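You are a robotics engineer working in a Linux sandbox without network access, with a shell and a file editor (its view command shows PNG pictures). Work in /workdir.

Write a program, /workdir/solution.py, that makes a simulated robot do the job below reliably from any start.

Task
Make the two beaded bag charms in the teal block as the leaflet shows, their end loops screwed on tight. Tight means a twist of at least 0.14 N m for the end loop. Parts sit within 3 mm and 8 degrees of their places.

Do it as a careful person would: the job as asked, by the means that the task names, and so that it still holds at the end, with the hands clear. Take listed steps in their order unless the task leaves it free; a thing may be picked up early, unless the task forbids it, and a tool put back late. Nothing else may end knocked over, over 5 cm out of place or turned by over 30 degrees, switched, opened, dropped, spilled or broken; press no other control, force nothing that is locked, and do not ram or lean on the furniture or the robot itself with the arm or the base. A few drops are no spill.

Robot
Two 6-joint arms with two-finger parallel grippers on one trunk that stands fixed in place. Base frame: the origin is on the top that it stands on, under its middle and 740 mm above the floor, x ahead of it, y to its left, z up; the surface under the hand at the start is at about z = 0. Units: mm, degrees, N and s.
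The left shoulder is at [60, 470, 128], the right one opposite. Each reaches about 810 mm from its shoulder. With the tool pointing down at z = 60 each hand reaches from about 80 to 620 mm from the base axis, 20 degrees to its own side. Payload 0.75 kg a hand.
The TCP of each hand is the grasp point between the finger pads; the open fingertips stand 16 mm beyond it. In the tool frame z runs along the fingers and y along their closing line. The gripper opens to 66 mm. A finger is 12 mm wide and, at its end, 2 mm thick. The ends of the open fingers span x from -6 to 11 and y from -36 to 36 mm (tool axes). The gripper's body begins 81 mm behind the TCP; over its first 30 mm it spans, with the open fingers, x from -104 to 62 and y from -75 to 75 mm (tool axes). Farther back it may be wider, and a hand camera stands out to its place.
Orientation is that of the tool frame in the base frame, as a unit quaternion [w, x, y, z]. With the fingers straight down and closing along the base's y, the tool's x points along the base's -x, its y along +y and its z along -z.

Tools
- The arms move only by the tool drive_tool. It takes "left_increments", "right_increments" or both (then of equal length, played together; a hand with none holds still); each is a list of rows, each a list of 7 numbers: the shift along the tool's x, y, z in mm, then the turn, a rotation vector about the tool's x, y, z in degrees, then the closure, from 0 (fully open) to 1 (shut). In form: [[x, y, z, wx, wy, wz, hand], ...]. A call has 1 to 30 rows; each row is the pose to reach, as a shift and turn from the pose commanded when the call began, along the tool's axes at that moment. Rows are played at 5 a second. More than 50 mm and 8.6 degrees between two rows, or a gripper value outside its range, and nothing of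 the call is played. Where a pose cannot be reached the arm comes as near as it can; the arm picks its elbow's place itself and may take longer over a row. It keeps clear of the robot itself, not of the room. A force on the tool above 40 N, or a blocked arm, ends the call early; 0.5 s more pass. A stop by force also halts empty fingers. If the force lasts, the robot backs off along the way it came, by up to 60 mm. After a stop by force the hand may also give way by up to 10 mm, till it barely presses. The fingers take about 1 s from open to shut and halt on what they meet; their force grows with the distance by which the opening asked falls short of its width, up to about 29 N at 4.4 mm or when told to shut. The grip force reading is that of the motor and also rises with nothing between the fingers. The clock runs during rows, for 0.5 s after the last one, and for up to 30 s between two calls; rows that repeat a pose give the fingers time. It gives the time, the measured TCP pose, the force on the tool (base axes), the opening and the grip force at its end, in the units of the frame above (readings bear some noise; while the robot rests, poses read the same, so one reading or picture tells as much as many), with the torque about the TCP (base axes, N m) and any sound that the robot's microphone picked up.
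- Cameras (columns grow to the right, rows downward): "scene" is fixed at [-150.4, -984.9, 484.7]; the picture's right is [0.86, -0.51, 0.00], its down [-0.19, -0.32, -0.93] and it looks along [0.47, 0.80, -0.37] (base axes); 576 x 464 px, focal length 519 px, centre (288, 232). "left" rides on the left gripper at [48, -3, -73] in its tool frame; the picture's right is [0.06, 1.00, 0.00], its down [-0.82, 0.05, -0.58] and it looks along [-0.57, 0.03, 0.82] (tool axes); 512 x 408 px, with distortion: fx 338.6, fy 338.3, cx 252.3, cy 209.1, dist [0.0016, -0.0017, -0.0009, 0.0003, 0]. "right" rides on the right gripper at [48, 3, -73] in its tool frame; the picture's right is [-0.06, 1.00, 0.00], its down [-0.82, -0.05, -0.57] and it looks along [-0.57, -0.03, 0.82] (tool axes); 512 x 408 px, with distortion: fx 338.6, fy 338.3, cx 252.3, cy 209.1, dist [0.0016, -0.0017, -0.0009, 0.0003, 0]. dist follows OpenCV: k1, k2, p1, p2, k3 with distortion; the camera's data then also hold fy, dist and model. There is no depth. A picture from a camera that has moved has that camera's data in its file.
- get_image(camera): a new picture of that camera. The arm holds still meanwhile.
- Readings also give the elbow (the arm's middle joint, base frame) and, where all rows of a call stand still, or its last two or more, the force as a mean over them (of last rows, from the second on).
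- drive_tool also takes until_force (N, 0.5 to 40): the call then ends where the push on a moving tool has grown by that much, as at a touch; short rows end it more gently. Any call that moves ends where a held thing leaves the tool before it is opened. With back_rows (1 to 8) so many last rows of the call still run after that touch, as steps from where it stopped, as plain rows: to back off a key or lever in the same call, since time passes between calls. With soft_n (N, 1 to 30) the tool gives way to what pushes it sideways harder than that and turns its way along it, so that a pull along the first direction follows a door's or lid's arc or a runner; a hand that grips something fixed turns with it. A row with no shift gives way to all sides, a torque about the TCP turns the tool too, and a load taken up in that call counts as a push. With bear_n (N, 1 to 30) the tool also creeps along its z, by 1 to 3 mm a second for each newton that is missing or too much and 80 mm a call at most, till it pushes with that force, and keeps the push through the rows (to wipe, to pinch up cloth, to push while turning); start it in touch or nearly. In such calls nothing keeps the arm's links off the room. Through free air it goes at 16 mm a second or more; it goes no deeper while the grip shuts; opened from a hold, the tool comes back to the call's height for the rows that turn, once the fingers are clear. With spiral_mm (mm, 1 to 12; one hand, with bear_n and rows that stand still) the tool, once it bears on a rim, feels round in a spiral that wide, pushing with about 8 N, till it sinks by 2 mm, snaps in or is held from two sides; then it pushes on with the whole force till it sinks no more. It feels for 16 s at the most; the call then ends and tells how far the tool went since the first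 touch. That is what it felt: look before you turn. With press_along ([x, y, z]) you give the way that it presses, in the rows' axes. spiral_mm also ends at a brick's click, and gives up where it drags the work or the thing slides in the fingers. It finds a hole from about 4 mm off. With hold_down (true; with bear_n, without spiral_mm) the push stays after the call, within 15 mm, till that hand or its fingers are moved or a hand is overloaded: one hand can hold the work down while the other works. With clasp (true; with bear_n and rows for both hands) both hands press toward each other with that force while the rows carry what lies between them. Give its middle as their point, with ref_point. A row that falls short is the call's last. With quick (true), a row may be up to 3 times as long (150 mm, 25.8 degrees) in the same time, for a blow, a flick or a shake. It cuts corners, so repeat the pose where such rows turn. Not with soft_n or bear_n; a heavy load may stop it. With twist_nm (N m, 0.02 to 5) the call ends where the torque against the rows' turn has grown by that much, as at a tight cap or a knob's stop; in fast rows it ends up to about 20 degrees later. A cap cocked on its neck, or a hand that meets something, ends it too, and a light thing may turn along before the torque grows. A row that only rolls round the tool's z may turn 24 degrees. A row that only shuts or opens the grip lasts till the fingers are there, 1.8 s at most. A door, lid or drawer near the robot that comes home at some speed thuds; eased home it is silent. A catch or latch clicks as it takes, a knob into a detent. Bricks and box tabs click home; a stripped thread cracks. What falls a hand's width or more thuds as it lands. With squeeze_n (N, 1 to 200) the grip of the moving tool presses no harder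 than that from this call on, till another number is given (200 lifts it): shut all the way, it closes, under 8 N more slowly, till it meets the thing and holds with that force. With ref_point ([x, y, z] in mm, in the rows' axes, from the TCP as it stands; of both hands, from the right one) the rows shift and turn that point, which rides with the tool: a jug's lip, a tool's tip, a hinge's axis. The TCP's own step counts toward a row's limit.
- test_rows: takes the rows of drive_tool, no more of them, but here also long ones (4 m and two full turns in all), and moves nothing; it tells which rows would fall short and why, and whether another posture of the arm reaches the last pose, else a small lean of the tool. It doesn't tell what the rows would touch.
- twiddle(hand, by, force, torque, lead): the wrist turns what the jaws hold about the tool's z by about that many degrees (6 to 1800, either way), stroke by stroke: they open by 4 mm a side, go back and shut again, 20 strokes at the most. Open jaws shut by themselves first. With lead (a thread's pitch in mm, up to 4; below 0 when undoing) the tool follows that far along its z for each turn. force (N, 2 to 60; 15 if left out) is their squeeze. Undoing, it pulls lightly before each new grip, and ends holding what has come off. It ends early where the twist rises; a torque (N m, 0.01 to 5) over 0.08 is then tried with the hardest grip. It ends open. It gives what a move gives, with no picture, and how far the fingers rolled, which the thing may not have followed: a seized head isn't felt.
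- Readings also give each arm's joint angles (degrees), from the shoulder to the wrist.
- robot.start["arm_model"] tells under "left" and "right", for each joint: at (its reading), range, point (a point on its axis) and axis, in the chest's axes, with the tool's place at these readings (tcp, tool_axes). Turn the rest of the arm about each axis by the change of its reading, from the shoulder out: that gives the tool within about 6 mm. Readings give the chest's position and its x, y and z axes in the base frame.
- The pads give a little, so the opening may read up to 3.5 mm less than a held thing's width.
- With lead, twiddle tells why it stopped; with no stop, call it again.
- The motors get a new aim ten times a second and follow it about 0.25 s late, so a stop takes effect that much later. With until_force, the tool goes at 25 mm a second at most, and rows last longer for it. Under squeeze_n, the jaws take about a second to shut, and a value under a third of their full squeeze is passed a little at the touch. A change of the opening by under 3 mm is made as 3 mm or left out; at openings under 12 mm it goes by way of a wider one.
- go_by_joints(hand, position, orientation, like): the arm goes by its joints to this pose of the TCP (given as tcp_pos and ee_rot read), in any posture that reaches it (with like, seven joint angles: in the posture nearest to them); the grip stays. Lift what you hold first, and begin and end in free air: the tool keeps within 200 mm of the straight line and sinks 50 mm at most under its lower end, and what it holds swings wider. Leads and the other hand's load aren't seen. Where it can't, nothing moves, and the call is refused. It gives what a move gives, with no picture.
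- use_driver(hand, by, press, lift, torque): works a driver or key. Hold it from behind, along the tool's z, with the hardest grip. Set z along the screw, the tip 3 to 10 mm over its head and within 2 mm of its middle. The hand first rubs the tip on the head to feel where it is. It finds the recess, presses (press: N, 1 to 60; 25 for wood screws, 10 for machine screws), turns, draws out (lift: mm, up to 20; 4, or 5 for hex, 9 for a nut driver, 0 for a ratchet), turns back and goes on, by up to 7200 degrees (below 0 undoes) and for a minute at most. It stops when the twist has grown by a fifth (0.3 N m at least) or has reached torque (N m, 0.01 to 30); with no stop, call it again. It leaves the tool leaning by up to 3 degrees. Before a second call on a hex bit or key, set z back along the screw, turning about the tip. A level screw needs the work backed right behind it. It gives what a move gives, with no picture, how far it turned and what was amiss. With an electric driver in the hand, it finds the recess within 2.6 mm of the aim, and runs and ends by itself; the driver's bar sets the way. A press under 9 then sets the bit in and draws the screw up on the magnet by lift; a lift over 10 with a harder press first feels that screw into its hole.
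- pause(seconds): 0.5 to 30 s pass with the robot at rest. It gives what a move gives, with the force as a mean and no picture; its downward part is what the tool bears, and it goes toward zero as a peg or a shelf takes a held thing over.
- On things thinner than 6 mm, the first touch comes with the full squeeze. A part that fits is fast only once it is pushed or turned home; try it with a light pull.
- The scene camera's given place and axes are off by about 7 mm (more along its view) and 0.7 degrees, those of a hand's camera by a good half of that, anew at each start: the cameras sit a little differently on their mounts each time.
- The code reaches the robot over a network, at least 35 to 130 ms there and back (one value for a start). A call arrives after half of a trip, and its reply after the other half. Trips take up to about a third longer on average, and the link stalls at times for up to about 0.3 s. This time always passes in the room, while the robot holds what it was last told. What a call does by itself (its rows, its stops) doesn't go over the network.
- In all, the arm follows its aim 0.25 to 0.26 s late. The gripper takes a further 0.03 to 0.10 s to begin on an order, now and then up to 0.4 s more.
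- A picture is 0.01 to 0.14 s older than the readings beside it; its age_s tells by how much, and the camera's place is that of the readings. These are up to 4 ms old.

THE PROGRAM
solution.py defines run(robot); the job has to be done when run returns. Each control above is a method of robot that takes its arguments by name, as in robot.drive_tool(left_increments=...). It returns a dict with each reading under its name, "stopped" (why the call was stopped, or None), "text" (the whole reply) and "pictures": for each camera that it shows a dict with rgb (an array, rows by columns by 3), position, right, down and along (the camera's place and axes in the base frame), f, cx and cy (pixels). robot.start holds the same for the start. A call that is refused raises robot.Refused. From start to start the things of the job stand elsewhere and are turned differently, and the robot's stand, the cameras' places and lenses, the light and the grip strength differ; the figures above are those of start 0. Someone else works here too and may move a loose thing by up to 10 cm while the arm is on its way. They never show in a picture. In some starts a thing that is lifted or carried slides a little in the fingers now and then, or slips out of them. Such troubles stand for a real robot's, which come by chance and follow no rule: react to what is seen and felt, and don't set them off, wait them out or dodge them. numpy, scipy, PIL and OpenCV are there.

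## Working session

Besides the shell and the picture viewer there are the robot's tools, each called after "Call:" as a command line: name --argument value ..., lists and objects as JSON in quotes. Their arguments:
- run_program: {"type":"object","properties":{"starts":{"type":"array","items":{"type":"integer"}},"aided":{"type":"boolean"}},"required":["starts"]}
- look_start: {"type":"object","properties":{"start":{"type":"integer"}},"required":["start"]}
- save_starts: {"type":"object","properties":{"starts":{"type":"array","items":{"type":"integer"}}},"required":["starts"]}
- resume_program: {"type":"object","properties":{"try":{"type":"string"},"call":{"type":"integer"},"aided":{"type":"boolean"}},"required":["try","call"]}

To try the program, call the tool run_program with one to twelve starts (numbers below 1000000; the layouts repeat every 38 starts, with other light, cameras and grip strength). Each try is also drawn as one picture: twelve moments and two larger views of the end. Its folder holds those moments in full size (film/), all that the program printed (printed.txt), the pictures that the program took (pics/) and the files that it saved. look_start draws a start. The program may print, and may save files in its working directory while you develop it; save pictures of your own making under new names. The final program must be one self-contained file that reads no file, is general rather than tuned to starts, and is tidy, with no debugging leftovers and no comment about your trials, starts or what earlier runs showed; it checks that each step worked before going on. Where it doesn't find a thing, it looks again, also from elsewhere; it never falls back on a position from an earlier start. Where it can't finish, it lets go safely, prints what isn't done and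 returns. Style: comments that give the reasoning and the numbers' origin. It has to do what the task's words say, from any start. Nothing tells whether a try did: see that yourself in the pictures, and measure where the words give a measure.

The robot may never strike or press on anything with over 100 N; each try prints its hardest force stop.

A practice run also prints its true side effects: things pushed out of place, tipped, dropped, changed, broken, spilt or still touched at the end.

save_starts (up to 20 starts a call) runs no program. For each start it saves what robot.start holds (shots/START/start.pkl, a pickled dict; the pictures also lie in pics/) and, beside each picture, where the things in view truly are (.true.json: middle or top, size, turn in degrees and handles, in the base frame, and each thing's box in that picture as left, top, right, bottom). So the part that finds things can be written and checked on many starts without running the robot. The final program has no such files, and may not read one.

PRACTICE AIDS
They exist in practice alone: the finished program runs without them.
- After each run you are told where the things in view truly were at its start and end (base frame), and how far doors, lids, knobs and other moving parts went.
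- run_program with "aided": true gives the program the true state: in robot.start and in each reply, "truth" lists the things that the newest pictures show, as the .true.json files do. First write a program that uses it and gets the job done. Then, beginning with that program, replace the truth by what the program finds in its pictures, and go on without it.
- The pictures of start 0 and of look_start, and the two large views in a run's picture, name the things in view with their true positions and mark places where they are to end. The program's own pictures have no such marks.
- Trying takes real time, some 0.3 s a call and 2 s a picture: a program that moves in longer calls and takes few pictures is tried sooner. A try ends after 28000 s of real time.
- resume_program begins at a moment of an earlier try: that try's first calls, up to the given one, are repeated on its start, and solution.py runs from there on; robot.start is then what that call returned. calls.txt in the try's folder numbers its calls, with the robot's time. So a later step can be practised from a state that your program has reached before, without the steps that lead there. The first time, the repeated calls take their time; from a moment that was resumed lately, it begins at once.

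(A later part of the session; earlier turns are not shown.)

```bash
cd /workdir && sed -n 420,860p solution.py
```

```text
        self.locate(view)
        view.mask_fingers()
        return view

    def locate(self, view):
        view.tool = p, R = forward(self.side, view.q + self.offsets)[:2]
        view.place, view.axes = p + R @ self.mount[0], R @ self.mount[1]

    def play(self, path, hold=1):
        """Command a list of joint vectors, one a row unless a step is longer than a row may be."""
        poses = [self.aim]
        for before, q in zip([self.aimed(), *path], path):
            p, R = forward(self.side, q)[:2]
            pieces = int(max(norm(p - poses[-1][0]) / 45, norm(turn_of(poses[-1][1].T @ R)) / 7.8)) + 1
            poses += [forward(self.side, step)[:2] for step in np.linspace(before, q, pieces + 1)[1:]]
        poses = poses[1:] + poses[-1:] * hold
        while poses:
            p, R = self.aim
            rows = []
            for place, axes in poses[:30]:
                rotation = turn_of(R.T @ axes)
                if rows and norm(rotation) > 150:       # a rotation vector flips at half a turn
                    break
                rows.append([*map(float, R.T @ (place - p)), *map(float, rotation), self.closure])
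            try:
                stopped = self.link.call("drive_tool", **{f"{self.side}_increments": rows})["stopped"]
            except self.link.robot.Refused as refusal:
                stopped = str(refusal)
            self.aim, poses = poses[len(rows) - 1], poses[len(rows):]
            # Weight and friction alone leave the tool up to 36 mm and 3.5 degrees off its command.
            place, axes = self.read_pose()
            if stopped or norm(place - self.aim[0]) > 55 or norm(turn_of(axes.T @ self.aim[1])) > 8:
                self.anchor()
                raise Trouble(stopped or "the arm could not follow")

    def aimed(self):
        return inverse(self.side, *self.aim)

    def lag(self, q, way):
        """How far weight and friction leave the joints off their command, after they turned `way` (-1 to 1)."""
        _, R, places, axes = forward(self.side, q)
        hand = 50 * R[:, 2]
        forearm = hand + places[4] - places[2]
        whole = forearm + 1.43 * (places[2] - places[1])
        sag = GIVE * np.sum(axes * np.cross(Z, [whole, whole, forearm, hand, hand, hand]), 1)
        return sag - way * (FRICTION + LOAD_FRICTION * np.abs(sag))

    def follow(self, path, hold=1):
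        """Take the joints along a path, each commanded past its goal by its lag."""
        commands, before, run = [], self.joints(), np.zeros(6)
        for q in path:
            change = q - before
            run = np.where(run * change < 0, 0, run) + change       # the turn since the last reversal
            commands.append(q - self.lag(q, np.clip(12 * run, -1, 1)))
            before = q
        self.play(commands, hold)

    def glide(self, goal, hold=1):
        """Go to the joint vector `goal`, all joints in proportion."""
        start = self.joints()
        probes = [forward(self.side, q)[:2] for q in np.linspace(start, goal, 13)]
        rows = 12 * max(max(norm(b[0] - a[0]) / 32, norm(turn_of(a[1].T @ b[1])) / 7.2)
                        for a, b in zip(probes, probes[1:]))
        self.follow(np.linspace(start, goal, int(rows) + 2)[1:], hold)

    def line(self, p, R, step=25.0, hold=1):
        """Go straight to a true pose, by `step` mm a row."""
        start, axes = self.pose()
        rotation = turn_of(R @ axes.T)
        rows = int(max(norm(p - start) / step, norm(rotation) / 6)) + 1
        self.follow([self.solve(start + t * (p - start), turn(t * rotation) @ axes)
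                     for t in np.arange(1, rows + 1) / rows], hold)

    def lower(self, p, R, step):
        """Go down to a pose; gives the mm by which something has stopped the hand short of it.

        At long reach, friction alone may leave the hand 4 mm short. The force then
        reads under 4 N, and the rest of the way is asked for once more.
        """
        goal = p
        for _ in range(3):
            self.line(goal, R, step)
            short = self.pose()[0][2] - p[2]
            if short < 1.5 or self.read("contact_force")[2] > 6.5:
                break
            goal = goal - Z * short
        return short

    def rise(self, height):
        """Go straight up to this height, or as far as the joints allow."""
        p, R = self.pose()
        reached = itertools.takewhile(lambda z: slack(inverse(self.side, at_height(p, z), R)) > -3,
                                      np.linspace(p[2], max(height, p[2]), 12))
        self.line(at_height(p, max(reached, default=p[2])), R, hold=2)

    def rest_at(self, p, R):
        """Command a pose with no allowance for friction, as the joints creep on while the hand works."""
        q = self.solve(p, R)
        self.play([q - self.lag(q, 0)], hold=0)

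    def roll(self, angle, hold=1):
        """Turn the hand clockwise about the middle of its pads, by the wrist alone: the arm keeps its push."""
        start = self.aimed()
        R, wrist = forward(self.side, start)[1], jacobian(self.side, start)[:2, 3:5]
        self.play([start + np.r_[0, 0, 0, np.linalg.solve(wrist, (R @ (X - heading(step)))[:2] * PAD_X), step]
                   for step in np.linspace(0, angle, int(abs(angle) / 7.5) + 2)[1:]], hold)

    def twist(self):
        """The torque on the last joint in N m: the mean of its noisy reading and of what the joint's lag implies."""
        read = self.read("torque") @ -self.read_pose()[1][:, 2]
        return (read + ROLL_STIFFNESS * (self.aimed()[5] - self.joints()[5])) / 2

    def set_opening(self, width):
        self.closure = float(np.clip(1 - width / OPENING, 0, 1))
        self.play([self.aimed()])

    def holding(self):
        """Whether the part is still in the fingers; the pads give, so the opening reads up to 3.5 mm less."""
        return self.held is not None and self.read("width") > self.held.shape.width - 5

    def anchor(self):
        """Make the commanded pose known again: rows are relative, a move by joints is absolute."""
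        q = self.joints()
        self.aim = p, R = forward(self.side, q - self.lag(q, 0))[:2]
        try:
            self.link.call("go_by_joints", hand=self.side, position=p.tolist(), orientation=to_quaternion(R),
                           like=self.read("joint angles"))
        except self.link.robot.Refused:
            self.aim = self.read_pose()

    def settle(self, p, within=0.4, tries=4):
        """Take out the sideways error with the two wrist joints, which stick the least."""
        extra = np.zeros(6)
        for _ in range(tries):
            q = self.joints()
            error = (p - self.pose()[0])[:2]
            if norm(error) < within:
                break
            step = np.zeros(6)
            step[3:5] = np.linalg.solve(jacobian(self.side, q + self.offsets)[:2, 3:5], error)
            self.follow([q + step + extra * (extra * step > 0)], hold=0)
            extra[3:5] += 0.5 * (q + step - self.joints())[3:5]      # a joint that stuck gets more next time
        return norm((p - self.pose()[0])[:2])


# ------------------------------------------------------------- calibration

# Spreads of an arm's joint offsets, its camera's shift and its camera's turn, from the task's figures.
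ARM_SPREAD = np.array([1.5, 1.5, 1.5, 3, 3, 3, 3.5, 3.5, 3.5, 0.4, 0.4, 0.4])
# A picture is trusted no more than the readings tell the camera's pose: 0.4 mm and 0.12 degrees.
POSE_NOISE = np.repeat([0.4, 0.12], 3)


def sight_block(view, block, reaches):
    """Note in the view where its camera stood relative to the block, and how surely."""
    information = fit_block(view, block, SOCKET_Y, reaches, (15, 5), 0.75)
    if information is not None:
        back = turn(-Z * block[2])
        weight = np.linalg.inv(np.linalg.inv(information + 1e-4 * np.eye(6)) + np.diag(POSE_NOISE ** 2))
        view.sighting = back @ (view.place - at_height(block, 0)), back @ view.axes, np.linalg.cholesky(weight).T
    view.arm.locate(view)


def calibrate(arms, views, block, marks=()):
    """Joint offsets and camera mounts of both arms, and the block's place, all at once.

    The block's sightings give each camera's true poses, the fingertips tie the
    camera to its fingers, and each mark (a height, and a list of views and
    pixels) is a part on the table that all of those rays have to meet.
    """
    def residuals(x):
        own = x[3:].reshape(len(arms), -1)
        found = [(own / ARM_SPREAD).ravel()]
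        for arm, errors in zip(arms, own):
            arm.correct(errors)
            corners = [[tip, side * arm.open_width / 2, TIP_Z] for side in (-1, 1) for tip in (TIP_FAR, TIP_NEAR)]
            found.append((arm.lens.project(corners, arm.mount)[range(4), [0, 1, 0, 1]] - arm.fingertips) / 0.4)
        for view in views:
            view.arm.locate(view)
            if view.sighting:
                place, axes = block_points(x[:3], view.sighting[0]), turn(Z * x[2]) @ view.sighting[1]
                found.append(view.sighting[2] @ np.r_[axes.T @ (view.place - place), turn_of(axes.T @ view.axes)])
        for height, rays in marks:
            points = np.array([view.on_level(pixel, height) for view, pixel in rays])
            meeting = np.average(points, axis=0, weights=[view.scale(points[0]) ** 2 for view, _ in rays])
            found += [(view.project(meeting) - pixel) / 0.9 for view, pixel in rays]
        return np.concatenate(found)

    fit = least_squares(residuals, np.r_[block, np.ravel([arm.errors for arm in arms])],
                        loss="soft_l1", f_scale=2, xtol=1e-4, max_nfev=25)
    residuals(fit.x)
    for view in views + [arm.lens for arm in arms]:
        view.mask_fingers()
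    return fit.x[:3]


# --------------------------------------------------------------- the parts

def revolve(profile, count=48):
    """Points on a solid of revolution, from (radius, height) pairs."""
    angles = np.linspace(0, 2 * np.pi, count, endpoint=False)
    return np.array([[r * np.cos(a), r * np.sin(a), z] for r, z in profile for a in angles])


def balls(centres, radius):
    """Obstacles are rows of balls: x, y, z and radius."""
    centres = np.reshape(centres, (-1, 3))
    return np.column_stack([centres, np.broadcast_to(radius, len(centres))])


def ring_of(count):
    angles = np.linspace(0, 2 * np.pi, count, endpoint=False)
    return np.column_stack([np.cos(angles), np.sin(angles), 0 * angles])


def rim(solid, eye, count):
    """Outline of a convex solid seen from `eye`: points on it and outward directions."""
    sight = unit(solid.mean(0) - eye)
    across = unit(np.cross(sight, np.eye(3)[np.argmin(np.abs(sight))]))
    plane = np.array([across, np.cross(sight, across)])
    depth = (solid - eye) @ sight
    flat = (solid - eye) @ plane.T / depth[:, None]
    hull = cv2.convexHull((1000 * flat).astype(np.float32), returnPoints=False).ravel()
    hull = np.append(hull, hull[0])
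    run = np.r_[0, np.cumsum(np.linalg.norm(np.diff(flat[hull], axis=0), axis=1))]

    def along(values, shift):
        at = (np.arange(count) + shift) / count * run[-1] % run[-1]
        return np.column_stack([np.interp(at, run, column) for column in values[hull].T])

    outward = unit(along(flat, 0.4) - along(flat, -0.4))[:, ::-1] * [1, -1]
    return along(solid, 0), outward @ plane


def behind(points, eye, centres, radius):
    """Which points are hidden from `eye` by balls about the centres."""
    rays = unit(points - eye)
    along = rays @ (centres - eye).T
    aside = np.sum((centres - eye) ** 2, 1) - along ** 2
    between = (along > 0) & (along < np.linalg.norm(points - eye, axis=1)[:, None] - 1)
    return np.any(between & (aside < radius ** 2), axis=1)


def near_arc(eye, count):
    """Level directions within 70 degrees of the way to the eye."""
    return np.array([heading(bearing(eye) + angle) for angle in np.linspace(-70, 70, count)])


class Bead:
    """A bead; its own z runs along the hole, from its middle."""
    HOLE = 3.4                  # the radius at its countersunk mouth
    period, grip_yaws, grip = 1, range(0, 360, 15), np.array([PAD_X, 0, 11.5])
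    balls = balls([0, 0, 0], 11)

    def __init__(self, profile):
        self.width, self.height, self.face = 2 * profile[0][0], 2 * profile[-1][1], profile[-1][0]
        self.solid = revolve(profile + [(r, -z) for r, z in profile])

    def edges(self, eye):
        points, outward = rim(self.solid, eye, 48)
        if abs(eye[2]) < 0.35 * norm(eye):
            return points, outward
        hole, arc, face = ring_of(12), near_arc(eye, 7), Z * np.sign(eye[2]) * self.height / 2
        return np.vstack([points, face + hole * self.HOLE, face + arc * self.face]), np.vstack([outward, -hole, arc])


class Bar:
    """A charm bar; its own z runs up the rod, from the middle of the foot, a cube with chamfers."""
    width, height = 20.0, 20.0
    ROD, TIP = 2.0, 89.0
    # The fingers take the top 8 mm of the foot, so that they stay above the block when it is seated.
    period, grip_yaws, grip = 90, range(0, 360, 90), np.array([PAD_X, 0, TIP_Z + 2])
    balls = np.vstack([balls([0, 0, 0], 14), balls(np.linspace(Z * 16, Z * 87, 10), 3)])
    solid = np.array(list(itertools.product((-10, 10), repeat=3)), float)
    end = revolve([(ROD, TIP - 6), (ROD, TIP - 0.8), (ROD - 0.7, TIP)], 24)

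    def rod_edges(self, eye, heights):
        side = unit(np.cross(Z, eye))
        outward = np.repeat([side, -side], len(heights), axis=0)
        end, end_outward = rim(self.end, eye, 20)
        top = end[:, 2] > self.TIP - 2
        return (np.vstack([outward * self.ROD + np.tile(heights, 2)[:, None] * Z, end[top]]),
                np.vstack([outward, end_outward[top]]))

    def edges(self, eye):
        lines = []                                      # each from a point to a point, and its outward side
        for face in (X, Y, -X, -Y):
            across = np.cross(Z, face)
            if eye[2] > 10:
                lines.append((9.3 * (face - across) + 10 * Z, 9.3 * (face + across) + 10 * Z, face + Z))
            if eye @ face > 20:
                corners = [10.1 * (face + side * across) + 8.9 * up * Z
                           for side, up in ((-1, -1), (1, -1), (1, 1), (-1, 1))]
                lines += zip(corners, np.roll(corners, -1, axis=0), face + np.array([-Z, across, Z, -across]))
        points, outward = self.rod_edges(eye, np.arange(14, self.TIP - 2, 6.0))
        for a, b, side in lines:
            normal = unit(np.cross(b - a, a - eye))
            points = np.vstack([points, np.linspace(a, b, 8)[1:-1]])
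            outward = np.vstack([outward, np.tile(normal * np.sign(normal @ side), (6, 1))])
        return points, outward


class Rod(Bar):
    """The end of a standing bar, above any beads: a dull thread 10 mm long, whose flat top may glare."""

    def edges(self, eye):
        points, outward = self.rod_edges(eye, np.arange(self.TIP - 16, self.TIP - 2, 1.5))
        top, arc = ring_of(10), near_arc(eye, 4)
        return (np.vstack([points, top * (self.ROD - 0.8) + Z * self.TIP, arc * self.ROD + Z * (self.TIP - 10)]),
                np.vstack([outward, top, arc]))


class Loop:
    """An end loop; its own z runs from the middle of the barrel to the ring, which lies in x-z."""
    width, height = 16.0, 12.0
    # The barrel sits firmest in the fingers 22.5 degrees off the ring's plane.
    period, grip_yaws, grip = 180, (22.5, -22.5, 157.5, -157.5), np.array([PAD_X, 0, 11.5])
    balls = balls([[0, 0, 0], [0, 0, 16.5]], 10)
    RING_Z, RING, WIRE, CREASE, HOLE = 16.5, 7.4, 1.7, 6.0, 2.8
    solid = revolve([(7.6, -6), (8, -5.5), (8, 6), (3.5, 9)])
    circle = ring_of(32)[:, [0, 2, 1]]

    def edges(self, eye):
        points, outward = rim(self.solid, eye, 36)
        # From above, the crease between the barrel and its cone shows; from below, the lower rim and the hole.
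        level = self.CREASE if eye[2] > 0 else -self.height / 2
        arc = ring_of(24)[ring_of(24) @ eye > 12]
        points = np.vstack([points, arc * self.width / 2 + Z * level])
        outward = np.vstack([outward, unit(np.cross(np.cross(Z, arc), arc * self.width / 2 + Z * level - eye))])
        if eye[2] < -0.35 * norm(eye):
            points = np.vstack([points, ring_of(10) * self.HOLE + Z * level])
            outward = np.vstack([outward, -ring_of(10)])
        wire = Z * self.RING_Z + self.circle * self.RING
        normal = unit(np.cross(np.cross(Y, self.circle), wire - eye))
        free = wire[:, 2] > 11
        points = np.vstack([points, (wire + normal * self.WIRE)[free], (wire - normal * self.WIRE)[free]])
        outward = np.vstack([outward, normal[free], -normal[free]])
        shown = ~(behind(points, eye, wire, self.WIRE - 0.15) | behind(points, eye, np.array([[0, 0, 0.0]]), 7.0))
        return points[shown], outward[shown]


# Half profiles (radius, height above the middle), measured in close pictures.
ROUND = Bead([(10.8, 0), (10.45, 3), (9.2, 5.5), (7.75, 7.5), (6.65, 9)])
FLAT = Bead([(10.15, 0), (9.9, 2), (9.4, 3.5), (8.5, 4.5)])
LONG = Bead([(8.5, 0), (8.35, 4), (7.8, 7.5), (6.95, 10)])
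FACETED = Bead([(10.6, 0), (10.6, 2.7), (6.7, 7.5)])
BAR, LOOP = Bar(), Loop()
SHAPES = {"red": ROUND, "blue": ROUND, "gold": FLAT, "black": FLAT, "white": LONG, "yellow": LONG,
          "pink": FACETED, "green": FACETED, "bar": BAR, "loop": LOOP, "rod": Rod()}


# Their colours as the hand cameras show them: medians over many views and lights.
COLOURS = {"red": (190, 35, 35), "blue": (44, 76, 172), "gold": (195, 152, 70), "black": (50, 46, 42),
           "white": (185, 170, 152), "yellow": (185, 145, 25), "pink": (225, 110, 152), "green": (45, 140, 80),
           "bar": (150, 142, 132), "loop": (155, 148, 138)}
PALE = ("white", "bar", "loop")


def lying(yaw, tilt=90):
    """Axes of a part whose own z is tipped toward `yaw`, with its own x level."""
    return turn(Z * (yaw + 90)) @ turn(X * tilt)


class Part:
    """A thing of some kind, with the place and axes of its shape."""

    def __init__(self, kind, place, axes):
        self.kind, self.shape = kind, SHAPES[kind]
        self.place, self.axes = np.array(place, float), axes

    @classmethod
    def resting(cls, kind, spot, axes, floor=0.0):
        return cls(kind, at_height(spot, floor - np.min(SHAPES[kind].solid @ axes[2])), axes)

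    def settled(self):
        """The part as it rests on the table when it is let go just above it: upright or on its side."""
        axis = self.axes[:, 2]
        level = Z * np.sign(axis[2]) if self.tilt() < 35 else unit(at_height(axis, 0))
        return Part.resting(self.kind, self.place, swing(axis, level) @ self.axes)

    def carried(self, p, R):
        """A part that is given in the axes of a tool with this pose, in the base frame."""
        return Part(self.kind, p + R @ self.place, R @ self.axes)

    def relative(self, p, R):
        return Part(self.kind, R.T @ (self.place - p), R.T @ self.axes)

    def tilt(self):
        """Degrees from upright; a bead is the same either way up."""
        up = abs(self.axes[2, 2]) if isinstance(self.shape, Bead) else self.axes[2, 2]
        return float(np.degrees(np.arccos(np.clip(up, -1, 1))))

    def upright(self):
        return self.tilt() < 12

    def floor(self):
        """The height of what a resting part lies on: the table, or the block."""
        return BLOCK_TOP * (self.place[2] + np.min(self.shape.solid @ self.axes[2]) > BLOCK_TOP / 2)

    def balls(self):
        return balls(self.place + self.shape.balls[:, :3] @ self.axes.T, self.shape.balls[:, 3])

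    def edges(self, view):
        points, outward = self.shape.edges((view.place - self.place) @ self.axes)
        return points @ self.axes.T, outward @ self.axes.T

    def off_colour(self, view):
        """How far the part's colour in the view is from its kind's.

        Glare may whiten all but a quarter of a part; a pale one has to be pale nearly all over.
        """
        outline = rim(self.shape.solid, (view.place - self.place) @ self.axes, 16)[0] @ self.axes.T
        pixels = view.project(self.place + outline * np.array([0.55, 0.7, 0.82])[:, None, None])
        ratios = np.log((sample(view.rgb, pixels)[view.shows(pixels)] + 15) / (np.array(COLOURS[self.kind]) + 15))
        if not len(ratios):
            return 0.0
        brightness = ratios.mean(1, keepdims=True)
        return np.percentile(np.linalg.norm(ratios - 0.8 * brightness, axis=1), 65 if self.kind in PALE else 25)

    def shows_hole(self, view):
        """Whether a bead's hole shows on its top. In all but the flat ones it is under half as bright as its rim."""
        top = self.place + Z * self.shape.height / 2
        hole, face = (np.median(sample(view.rgb, view.project(top + ring_of(16) * radius)).mean(1)) + 10
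                      for radius in (1.6, 5))
        return hole < 0.7 * face

    def fit(self, view, reaches, spread, frame=np.eye(3)):
        """Move the part until its edges lie on the picture's.

        `spread` tells how far it may shift (mm) and turn (degrees) along the axes
        of `frame`. Gives the share of the edges that found their match.
        """
        place, axes, x = self.place, self.axes, np.zeros(6)
        for reach in reaches:
            self.place, self.axes = place + frame @ x[:3], turn(frame @ x[3:]) @ axes
            points, outward = self.edges(view)
            pixels = view.project(self.place + points)
            normals = unit(view.project(self.place + points + 0.2 * outward) - pixels)
            seen = view.shows(pixels, 1)
            offsets = np.arange(-reach - 1.5, reach + 1.6, 0.5)
            colours = view.profiles(pixels, normals, offsets)
```

```bash
cd /workdir && sed -n 860,1250p solution.py
```

```text
            colours = view.profiles(pixels, normals, offsets)
            step = np.linalg.norm(colours[:, 4:] - colours[:, :-4], axis=2) / (colours[:, 2:-2].mean(2) + 40)
            shift, strength = peak(step * np.exp(-0.25 * (offsets[2:-2] / reach) ** 2), offsets[2:-2])
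            good = seen & (strength > 0.06)
            if good.sum() < 8:
                return 0.0
            edges, own = (pixels + shift[:, None] * normals)[good], points[good] @ self.axes

            def residuals(x):
                moved = place + frame @ x[:3] + own @ (turn(frame @ x[3:]) @ axes).T
                return np.sum((view.project(moved) - edges) * normals[good], 1)

            x, _ = robust_fit(residuals, x, lambda x: x / np.array(spread), max(0.5, reach / 5), rounds=3)
        self.place, self.axes = place + frame @ x[:3], turn(frame @ x[3:]) @ axes
        return float(np.sum(np.abs(residuals(x)) < 1.0) / max(seen.sum(), 0.5 * len(seen)))


# ------------------------------------------------------------ keeping clear

# Boxes round the hand (low and high corners, tool axes), traced in scene pictures:
# the fingers' rail, the camera, the housing opposite it, and the motor with the wrist.
BODY = np.array([[[-36, -75, -100], [26, 75, -75]], [[38, -16, -96], [63, 16, -69]],
                 [[-108, -23, -137], [-60, 23, -92]], [[-60, -32, -230], [40, 32, -96]]], float)
# The same for a finger, slice by slice, and its carriage; y counts from the pad.
SLICES = np.array([[[-5, 0, 6], [12, 6, 16]], [[-7, 0, -9], [16, 12, 6]], [[-12, 0, -27], [21, 18, -9]],
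                   [[-20, 0, -45], [27, 26, -27]], [[-30, 0, -75], [30, 42, -45]]], float)
CORNERS = np.array([corner for box in BODY for corner in itertools.product(*box.T)])
FOREARM_RADIUS = 35.0


def gaps(obstacles, points):
    """Distance from each point to the nearest obstacle."""
    return np.array([np.min(np.linalg.norm(obstacles[:, :3] - p, axis=1) - obstacles[:, 3]) for p in points])


def above(obstacles, floor):
    """The obstacles that matter for work on a surface at this height."""
    return obstacles[obstacles[:, 2] > floor - 5]


def robot_balls():
    """The trunk with its pole, which leans back, and each arm's plate and turret."""
    found = [balls(ring_of(20) * (radius - 12) + Z * z, 13)
             for radius, z in ((50, 12), (50, 32), (45, 50), (31, 70), (31, 88))]
    found.append(balls(np.linspace([0, 0, 90], [-110, 0, 450], 24), 24))
    for shoulder in SHOULDER.values():
        found.append(balls(at_height(shoulder, 5) + ring_of(24) * 88, 18))
        found.append(balls([at_height(shoulder, z) for z in (30, 60, 100)], [76, 76, 66]))
    return np.vstack(found)


def wall_ball(block):
    """The wall as one huge ball: the block is screwed down 400 mm in front of it.

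    A block that is not yet found is taken to be as near as the trunk lets it be.
    """
    return balls([(95 if block is None else block[0]) + 395 + 1e5, 0, 300], 1e5)


def block_balls(block):
    """The block and the screwed-down tab at each of its ends."""
    body = [[x, y, 13] for x in (-24, 0, 24) for y in np.linspace(-64, 64, 13)]
    tabs = [[0, y, -3] for y in (-88, 88)]
    return np.vstack([balls(block_points(block, body), 13), balls(block_points(block, tabs), 14)])


def clearance(side, q, width, obstacles):
    """Least gap in mm between the obstacles or the table and the hand or forearm."""
    p, R, places, _ = forward(side, q)
    finger = SLICES + Y * width / 2
    boxes = np.concatenate([BODY, finger, finger * [1, -1, 1]])
    local = (obstacles[:, :3] - p) @ R
    near = np.linalg.norm(local + Z * 100, axis=1) < obstacles[:, 3] + 200
    outside = np.abs(local[near, None] - boxes.mean(1)) - np.ptp(boxes, axis=1) / 2
    hand = np.linalg.norm(np.maximum(outside, 0), axis=2) + np.minimum(outside.max(2), 0) - obstacles[near, 3:]
    elbow, forearm = places[2], places[4] - places[2]
    share = np.clip((obstacles[:, :3] - elbow) @ forearm / (forearm @ forearm), 0, 1)
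    arm = np.linalg.norm(obstacles[:, :3] - elbow - share[:, None] * forearm, axis=1) - obstacles[:, 3]
    return min(hand.min(initial=99), arm.min() - FOREARM_RADIUS, p[2] + (CORNERS @ R[2]).min())


# ------------------------------------------------------------ finding things

# A plan of all the table that the arms reach: rows run along x, columns along y.
PLAN_STEP, PLAN_ORIGIN, PLAN_HEIGHT = 2.0, np.array([-100.0, -680.0]), 8.0
PLAN = np.stack([*(np.indices((420, 680)) * PLAN_STEP + PLAN_ORIGIN[:, None, None]),
                 np.full((420, 680), PLAN_HEIGHT)], axis=-1).astype(np.float32)
FAINT = 0.022               # change of colour per mm, as a share of the brightness, that half counts as an edge


def blur(image, sigma):
    return cv2.GaussianBlur(image, (0, 0), sigma)


def edge_field(rgb, step):
    """Strength (0 to 1) of the edge at each pixel, and its direction as a doubled angle."""
    level = np.log(rgb + 25)
    gx, gy = (cv2.Sobel(level, -1, *order, scale=1 / (8 * step)) for order in ((1, 0), (0, 1)))
    xx, yy, xy = (gx * gx).mean(2), (gy * gy).mean(2), (gx * gy).mean(2)
    return np.dstack([xx + yy, xx - yy, 2 * xy]) / (xx + yy + FAINT ** 2)[..., None]


class Plan:
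    """For each spot of the table, how much it looks like paper and like a small thing in the views so far."""

    def __init__(self, views=()):
        self.views = []
        self.votes, self.weights = np.zeros((2, 2) + PLAN.shape[:2])
        for view in views:
            self.add(view)

    def add(self, view):
        self.views.append(view)
        pixels, distance = view.project(PLAN), np.linalg.norm(PLAN - view.place, axis=2)
        shown = view.shows(pixels) & (distance < min(2 * view.place[2], 650))
        rgb = sample(view.rgb, pixels)
        r, g, b = np.moveaxis(rgb + 1, -1, 0)
        # Wood is tan. The mats are grey and 0.9 to 1.2 times as bright, paper 1.2 to 1.9 times.
        # Other colours are things or print, and have no vote.
        wood = shown & (np.abs(b / r - 0.56) < 0.12) & (np.abs(g / r - 0.8) < 0.1)
        brightness = g / (np.median(g[wood]) if wood.any() else 140)
        grey = (np.abs(b / r - 0.92) < 0.16) & (brightness > 0.75)
        paper = grey * np.clip((brightness - 1.12) / 0.25, 0, 1)
        # A small thing has edges in all directions; grain or a mat's rim has them in one.
        field = blur(edge_field(rgb, PLAN_STEP) * shown[..., None], 7 / PLAN_STEP)
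        weight = ndimage.binary_erosion(shown, iterations=4) * (300 / distance) ** 2
        weights = np.array([weight * (wood | grey), weight])
        self.votes += weights * [paper, field[..., 0] - np.hypot(field[..., 1], field[..., 2])]
        self.weights += weights

    def paper(self):
        return blur(self.votes[0], 2) / (blur(self.weights[0], 2) + 1e-3) > 0.45

    def spots(self, dense=False):
        """Places that look like a small thing: parts reach 0.4 to 0.7.

        Things that touch each other make one blot, which `dense` covers with a place every 12 mm.
        """
        likeness = blur(self.votes[1] / (self.weights[1] + 1e-3), 3)
        if dense:
            return PLAN[::6, ::6][likeness[::6, ::6] > 0.25].astype(float)
        return PLAN[(likeness > 0.28) & (likeness == ndimage.maximum_filter(likeness, 11))].astype(float)


BOARD_HEIGHT, BOARD_DEPTH, BOARD_SLOPE = 265.0, 193.0, 0.5      # the leaflet's and the card's stands lean 27 degrees


def find_boards(paper):
    """Balls that fill the stands whose lower edges bound the paper toward the robot."""
    mask = ndimage.binary_opening(ndimage.binary_closing(paper, np.ones((15, 15))), iterations=5)
    found = [np.zeros((0, 4))]
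    for contour in cv2.findContours(mask.astype(np.uint8), cv2.RETR_EXTERNAL, cv2.CHAIN_APPROX_NONE)[0]:
        corners = cv2.approxPolyDP(contour, 4, True)[:, 0, ::-1] * PLAN_STEP + PLAN_ORIGIN
        for a, b in zip(corners, np.roll(corners, -1, axis=0)):
            a, b = at_height(a, 0), at_height(b, 0)
            back = unit(np.cross(Z, b - a))
            if norm(b - a) > 70 and back[0] > 0.68 and cv2.contourArea(contour) > 1500:
                front = np.linspace(a, b, int(norm(b - a) / 18) + 2)
                for z in np.arange(10, BOARD_HEIGHT, 18):
                    found += [balls(front + Z * z + back * depth, 14)
                              for depth in np.arange(BOARD_SLOPE * z + 13, BOARD_DEPTH - z / 6, 36)]
    return np.vstack(found)


class Patch:
    """The edges round a spot in one view, enlarged to a fixed scale, for trying shapes on them."""
    HALF = 140

    def __init__(self, view, spot, scale=1.25):
        self.view, self.middle, self.scale, self.zoom = view, view.project(spot), scale, scale / view.scale(spot)
        pixels = (np.indices((2 * self.HALF,) * 2).T - self.HALF) / self.zoom + self.middle
        rgb = sample(blur(view.rgb, 0.5 / self.zoom) if self.zoom < 0.8 else view.rgb, pixels)
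        field = edge_field(rgb, 0.8)
        # An edge point scores up to 0.7 on an edge of its own direction and loses 0.3 without one.
        field[..., 0] = -0.3
        self.field = blur(field * view.shows(pixels)[..., None], 0.7).astype(np.float32).reshape(-1, 3)

    def match(self, part, reach, toll=0.0):
        """The best score of the part's edges within `reach` mm, and the pixel of its place there.

        A level shift by the whole reach costs `toll` points.
        """
        points, outward = part.edges(self.view)
        pixels = self.view.project(part.place + points)
        nx, ny = unit(self.view.project(part.place + points + 0.2 * outward) - pixels).T
        at = np.round((pixels - self.middle) * self.zoom).astype(int)
        spacing = np.sort(np.linalg.norm(pixels[:, None] - pixels, axis=2), axis=1)[:, 1:3].mean(1)
        lengths = spacing * self.zoom / self.scale * (np.abs(at).max(1) < self.HALF - reach * self.scale - 1)
        steps = int(reach * self.scale)
        shifts = np.indices((2 * steps + 1,) * 2).reshape(2, -1).T - steps
        index = ((at + self.HALF) @ [1, 2 * self.HALF] + (shifts @ [1, 2 * self.HALF])[:, None]) % len(self.field)
        pattern = np.column_stack([np.ones_like(nx), nx * nx - ny * ny, 2 * nx * ny]) * lengths[:, None]
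        scores = self.field[index].reshape(len(shifts), -1) @ pattern.ravel()
        level = self.view.project(part.place + np.array([X, Y])) - self.view.project(part.place)
        scores -= toll * np.sum((shifts / self.zoom @ np.linalg.inv(level) / reach) ** 2, 1)
        return scores.max(), self.view.project(part.place) + shifts[scores.argmax()] / self.zoom


def upright(shape):
    return [turn(Z * yaw) for yaw in range(0, shape.period, 10)]


def laid_out(shape):
    return [lying(yaw) for yaw in range(0, 360, 12)] if shape is LOOP else upright(shape)


def toppled(shape):
    if shape is BAR:
        return [lying(yaw) for yaw in range(0, 360, 4)]
    if shape is LOOP:           # once it has rolled, its ring need not lie flat
        return [axes @ turn(Z * roll) for axes in laid_out(shape) for roll in range(0, 180, 30)]
    return [lying(yaw, tilt) for tilt in (30, 48, 62, 76, 90) for yaw in range(0, 360 if tilt < 90 else 180, 15)]


def any_way(shape):
    return upright(shape) + toppled(shape)


def recognise(views, spot, kinds, postures, reach=8, floor=0.0, toll=0.0):
    """The part that best explains a spot in these views, its score, and its pixel in each view.

    The score is roughly 0.6 for each mm of matching edge: 25 to 80 for a part, under 12 for clutter.
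    """
    patches, best = [Patch(view, spot) for view in views], (-np.inf, None, None)
    for shape in {SHAPES[kind] for kind in kinds}:
        alike = [kind for kind in kinds if SHAPES[kind] is shape]
        # A lying loop's middle is halfway between its barrel and its ring.
        trials = [Part.resting(alike[0], spot - axes[:, 2] * 9 * (shape is LOOP), axes, floor)
                  for axes in postures(shape)]
        matches = [[patch.match(trial, reach, toll) for patch in patches] for trial in trials]
        # Upright gets the benefit of the doubt; any long straight edge scores 20 or more as a lying bar.
        doubt = (postures is any_way) * (20 if shape is BAR else 2)
        scores = [np.mean([m[0] for m in row]) - doubt * (not trial.upright()) for row, trial in zip(matches, trials)]
        trial, pixels = trials[np.argmax(scores)], [m[1] for m in matches[np.argmax(scores)]]
        places = [view.on_level(pixel, trial.place[2]) for view, pixel in zip(views, pixels)]
        for kind in alike:
            off = np.median([Part(kind, place, trial.axes).off_colour(view) for view, place in zip(views, places)])
            score = max(scores) - 70 * max(off - 0.2, 0)
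            if score > best[0]:
                best = score, Part(kind, np.median(places, axis=0), trial.axes), pixels
    return best


# ------------------------------------------------- getting about and looking

LOOKOUT = 310.0             # a height at which the fingers pass over the stands
TABLE = np.array([[x, y, PLAN_HEIGHT] for x in range(-60, 660, 25) for y in range(-600, 601, 25)])
ON_BLOCK = np.array([[x, y, BLOCK_TOP + PLAN_HEIGHT] for x in (-23, 0, 23) for y in range(-63, 64, 21)])
# The job's parts lie within 410 mm of the block and may be moved by 100; what lies farther is other work.
OWN_RANGE = 525.0


class GiveUp(Exception):
    """The job cannot go on."""


class Cell:
    """The two arms and what is known of their surroundings."""

    def __init__(self, robot):
        self.link = Link(robot)
        self.arms = [Arm(self.link, side) for side in SHOULDER]
        self.active = None                          # the arm that is not parked
        self.block, self.fixed = None, np.vstack([robot_balls(), wall_ball(None)])
        self.loose, self.stacks = [], {name: [] for name in SOCKET_Y}
        self.views = []                             # those that the calibration rests on
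        self.mistaken = []                          # places where a close look showed no part

    def obstacles(self, *but):
        parts = self.loose + self.stacks["left"] + self.stacks["right"]
        return np.vstack([self.fixed] + [part.balls() for part in parts if part not in but])

    def travel(self, arm, p, R, hold=1):
        """Go to a pose by the lowest route that keeps well clear, with the other arm parked."""
        if self.active not in (None, arm):
            self.park(self.active)
        self.active = arm
        obstacles, width = self.obstacles(), max(arm.read("width"), OPENING * (1 - arm.closure))
        start, goal = arm.joints() + arm.offsets, inverse(arm.side, p, R)

        def lifted(q, height):
            place, axes = forward(arm.side, q)[:2]
            if place[2] > height - 10:
                return q
            return np.clip(inverse(arm.side, at_height(place, height), axes), LOWEST, HIGHEST)

        def room(q):
            place, axes = forward(arm.side, q)[:2]
            fingertips = place[2] + TIP_Z * axes[2, 2] - abs(axes[2, 1]) * width / 2
            least = min(clearance(arm.side, q, width, obstacles), fingertips)
            if arm.held is not None:
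                load = arm.held.carried(place, axes).balls()
                least = min(least, np.min(np.minimum(load[:, 2], gaps(obstacles, load[:, :3])) - load[:, 3]))
            return least

        def risk(route):
            # A degree of a joint moves the hand's farthest corner by about these mm.
            steps = [q for a, b in zip(route, route[1:])
                     for q in np.linspace(a, b, int(np.abs(b - a) @ [8, 8, 6, 3, 3, 2] / 20) + 1, endpoint=False)]
            return sum(max(35 - room(q), 0) ** 3 for q in steps)

        routes = [[start, lifted(start, height), lifted(goal, height), goal] for height in (0, 110, 170, 240, LOOKOUT)]
        route = routes[np.argmin([risk(route) + 3000 * i for i, route in enumerate(routes)])]
        for before, q in zip(route, route[1:]):
            if q is not before:
                arm.glide(q - arm.offsets, hold=hold if q is goal else 0)

    def park(self, arm):
        side = np.sign(SHOULDER[arm.side][1])
        self.travel(arm, np.array([250, side * 430, LOOKOUT]), facing(-side * 15), hold=0)
        self.active = None

    def look_from(self, arm, p, R):
        self.travel(arm, p, R, hold=2)
        return arm.look()

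    def lookouts(self, arm):
        """High poses of an arm, each with its joint angles and the table spots that it shows."""
        found, side = [], np.sign(SHOULDER[arm.side][1])
        tall = np.vstack([robot_balls(), wall_ball(self.block)])
        for x, y, yaw in itertools.product((130, 220, 310, 400, 490), (20, 140, 260, 380, 500), range(0, 360, 45)):
            p, R = np.array([x, side * y, LOOKOUT]), facing(yaw, 8)
            q = inverse(arm.side, p, R)
            if slack(q) > 3 and norm((p - SHOULDER[arm.side])[:2]) > 190 and clearance(arm.side, q, OPENING, tall) > 45:
                camera = p + R @ arm.mount[0], R @ arm.mount[1]
                distance = np.linalg.norm(TABLE - camera[0], axis=1)
                shown = arm.lens.shows(arm.lens.project(TABLE, camera), 22) & (distance < 600)
                found.append((arm, p, R, q, shown * np.minimum(450 / distance, 1)))
        return found

    def scan(self, arms, interest):
        """Views from the lookouts that show the most of what is still of interest, one by one."""
        options = [option for arm in arms for option in self.lookouts(arm)]
        while options:
            effort = [np.abs(q - arm.joints()).max() + 200 * (arm is not self.active) for arm, _, _, q, _ in options]
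            gains = np.array([option[4] for option in options]) @ interest
            arm, p, R, _, shown = options.pop(np.argmax(gains / (600 + np.array(effort))))
            arm.closure = 0.0
            interest *= 1 - 0.7 * shown
            with contextlib.suppress(Trouble):      # a lookout that cannot be reached is left out
                yield self.look_from(arm, p, R)

    def aim_camera(self, arm, target, R, distance, row):
        """The TCP place at which the target shows at this distance, on this row of the picture."""
        ray = unit(np.array([0, (row - arm.lens.centre[1]) / arm.lens.focal[1], 1]))
        return target - R @ (arm.mount[0] + arm.mount[1] @ ray * distance)

    def look_round(self, target, lean, distances):
        """Views of a target from up to four sides, each from the first of the distances at which there is room."""
        arms = sorted(self.arms, key=lambda arm: norm(target - SHOULDER[arm.side]))
        views, obstacles = [], self.obstacles()
        for side in range(0, 360, 90):
            for arm, distance, swerve in itertools.product(arms, distances, (0, 30, -30)):
                R = facing(side + swerve, lean)
                p = self.aim_camera(arm, target, R, distance, 125)
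                q = inverse(arm.side, p, R)
                if slack(q) > 3 and clearance(arm.side, q, OPENING, obstacles) > 20:
                    arm.closure = 0.0
                    views.append(self.look_from(arm, p, R))
                    break
        return views

    def recalibrate(self, marks=()):
        """Calibrate, find the block afresh in every view that can show it, and calibrate again."""
        self.block = calibrate(self.arms, self.views, self.block, marks)
        for view in self.views:
            view.sighting = None
            if view.scale(at_height(self.block, BLOCK_TOP)) > 0.55:
                sight_block(view, self.block, (14, 8, 4, 2, 2))
        self.block = calibrate(self.arms, self.views, self.block, marks)

    def survey(self):
        """Find the block, calibrate both arms on it, and find the stands."""
        for arm in self.arms:
            p, R = arm.pose()
            arm.line(at_height(p, LOOKOUT), R, hold=0)
            self.park(arm)
            arm.anchor()
        interest = np.exp(-np.linalg.norm((TABLE[:, :2] - [270, -40]) / [350, 480], axis=1) ** 4)
        guesses = []
        for arm in self.arms:
            own = interest * np.clip(0.6 + TABLE[:, 1] * np.sign(SHOULDER[arm.side][1]) / 400, 0.1, 1)
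            views = []
            for view in self.scan([arm], own):
                views.append(view)
                guess = rough_block(view)
                if guess is not None:
                    sight_block(view, guess, (20, 12, 8, 4, 2, 2))
                    guesses += [guess] * bool(view.sighting)
                if len(views) >= 5:
                    if any(view.sighting for view in views):
```

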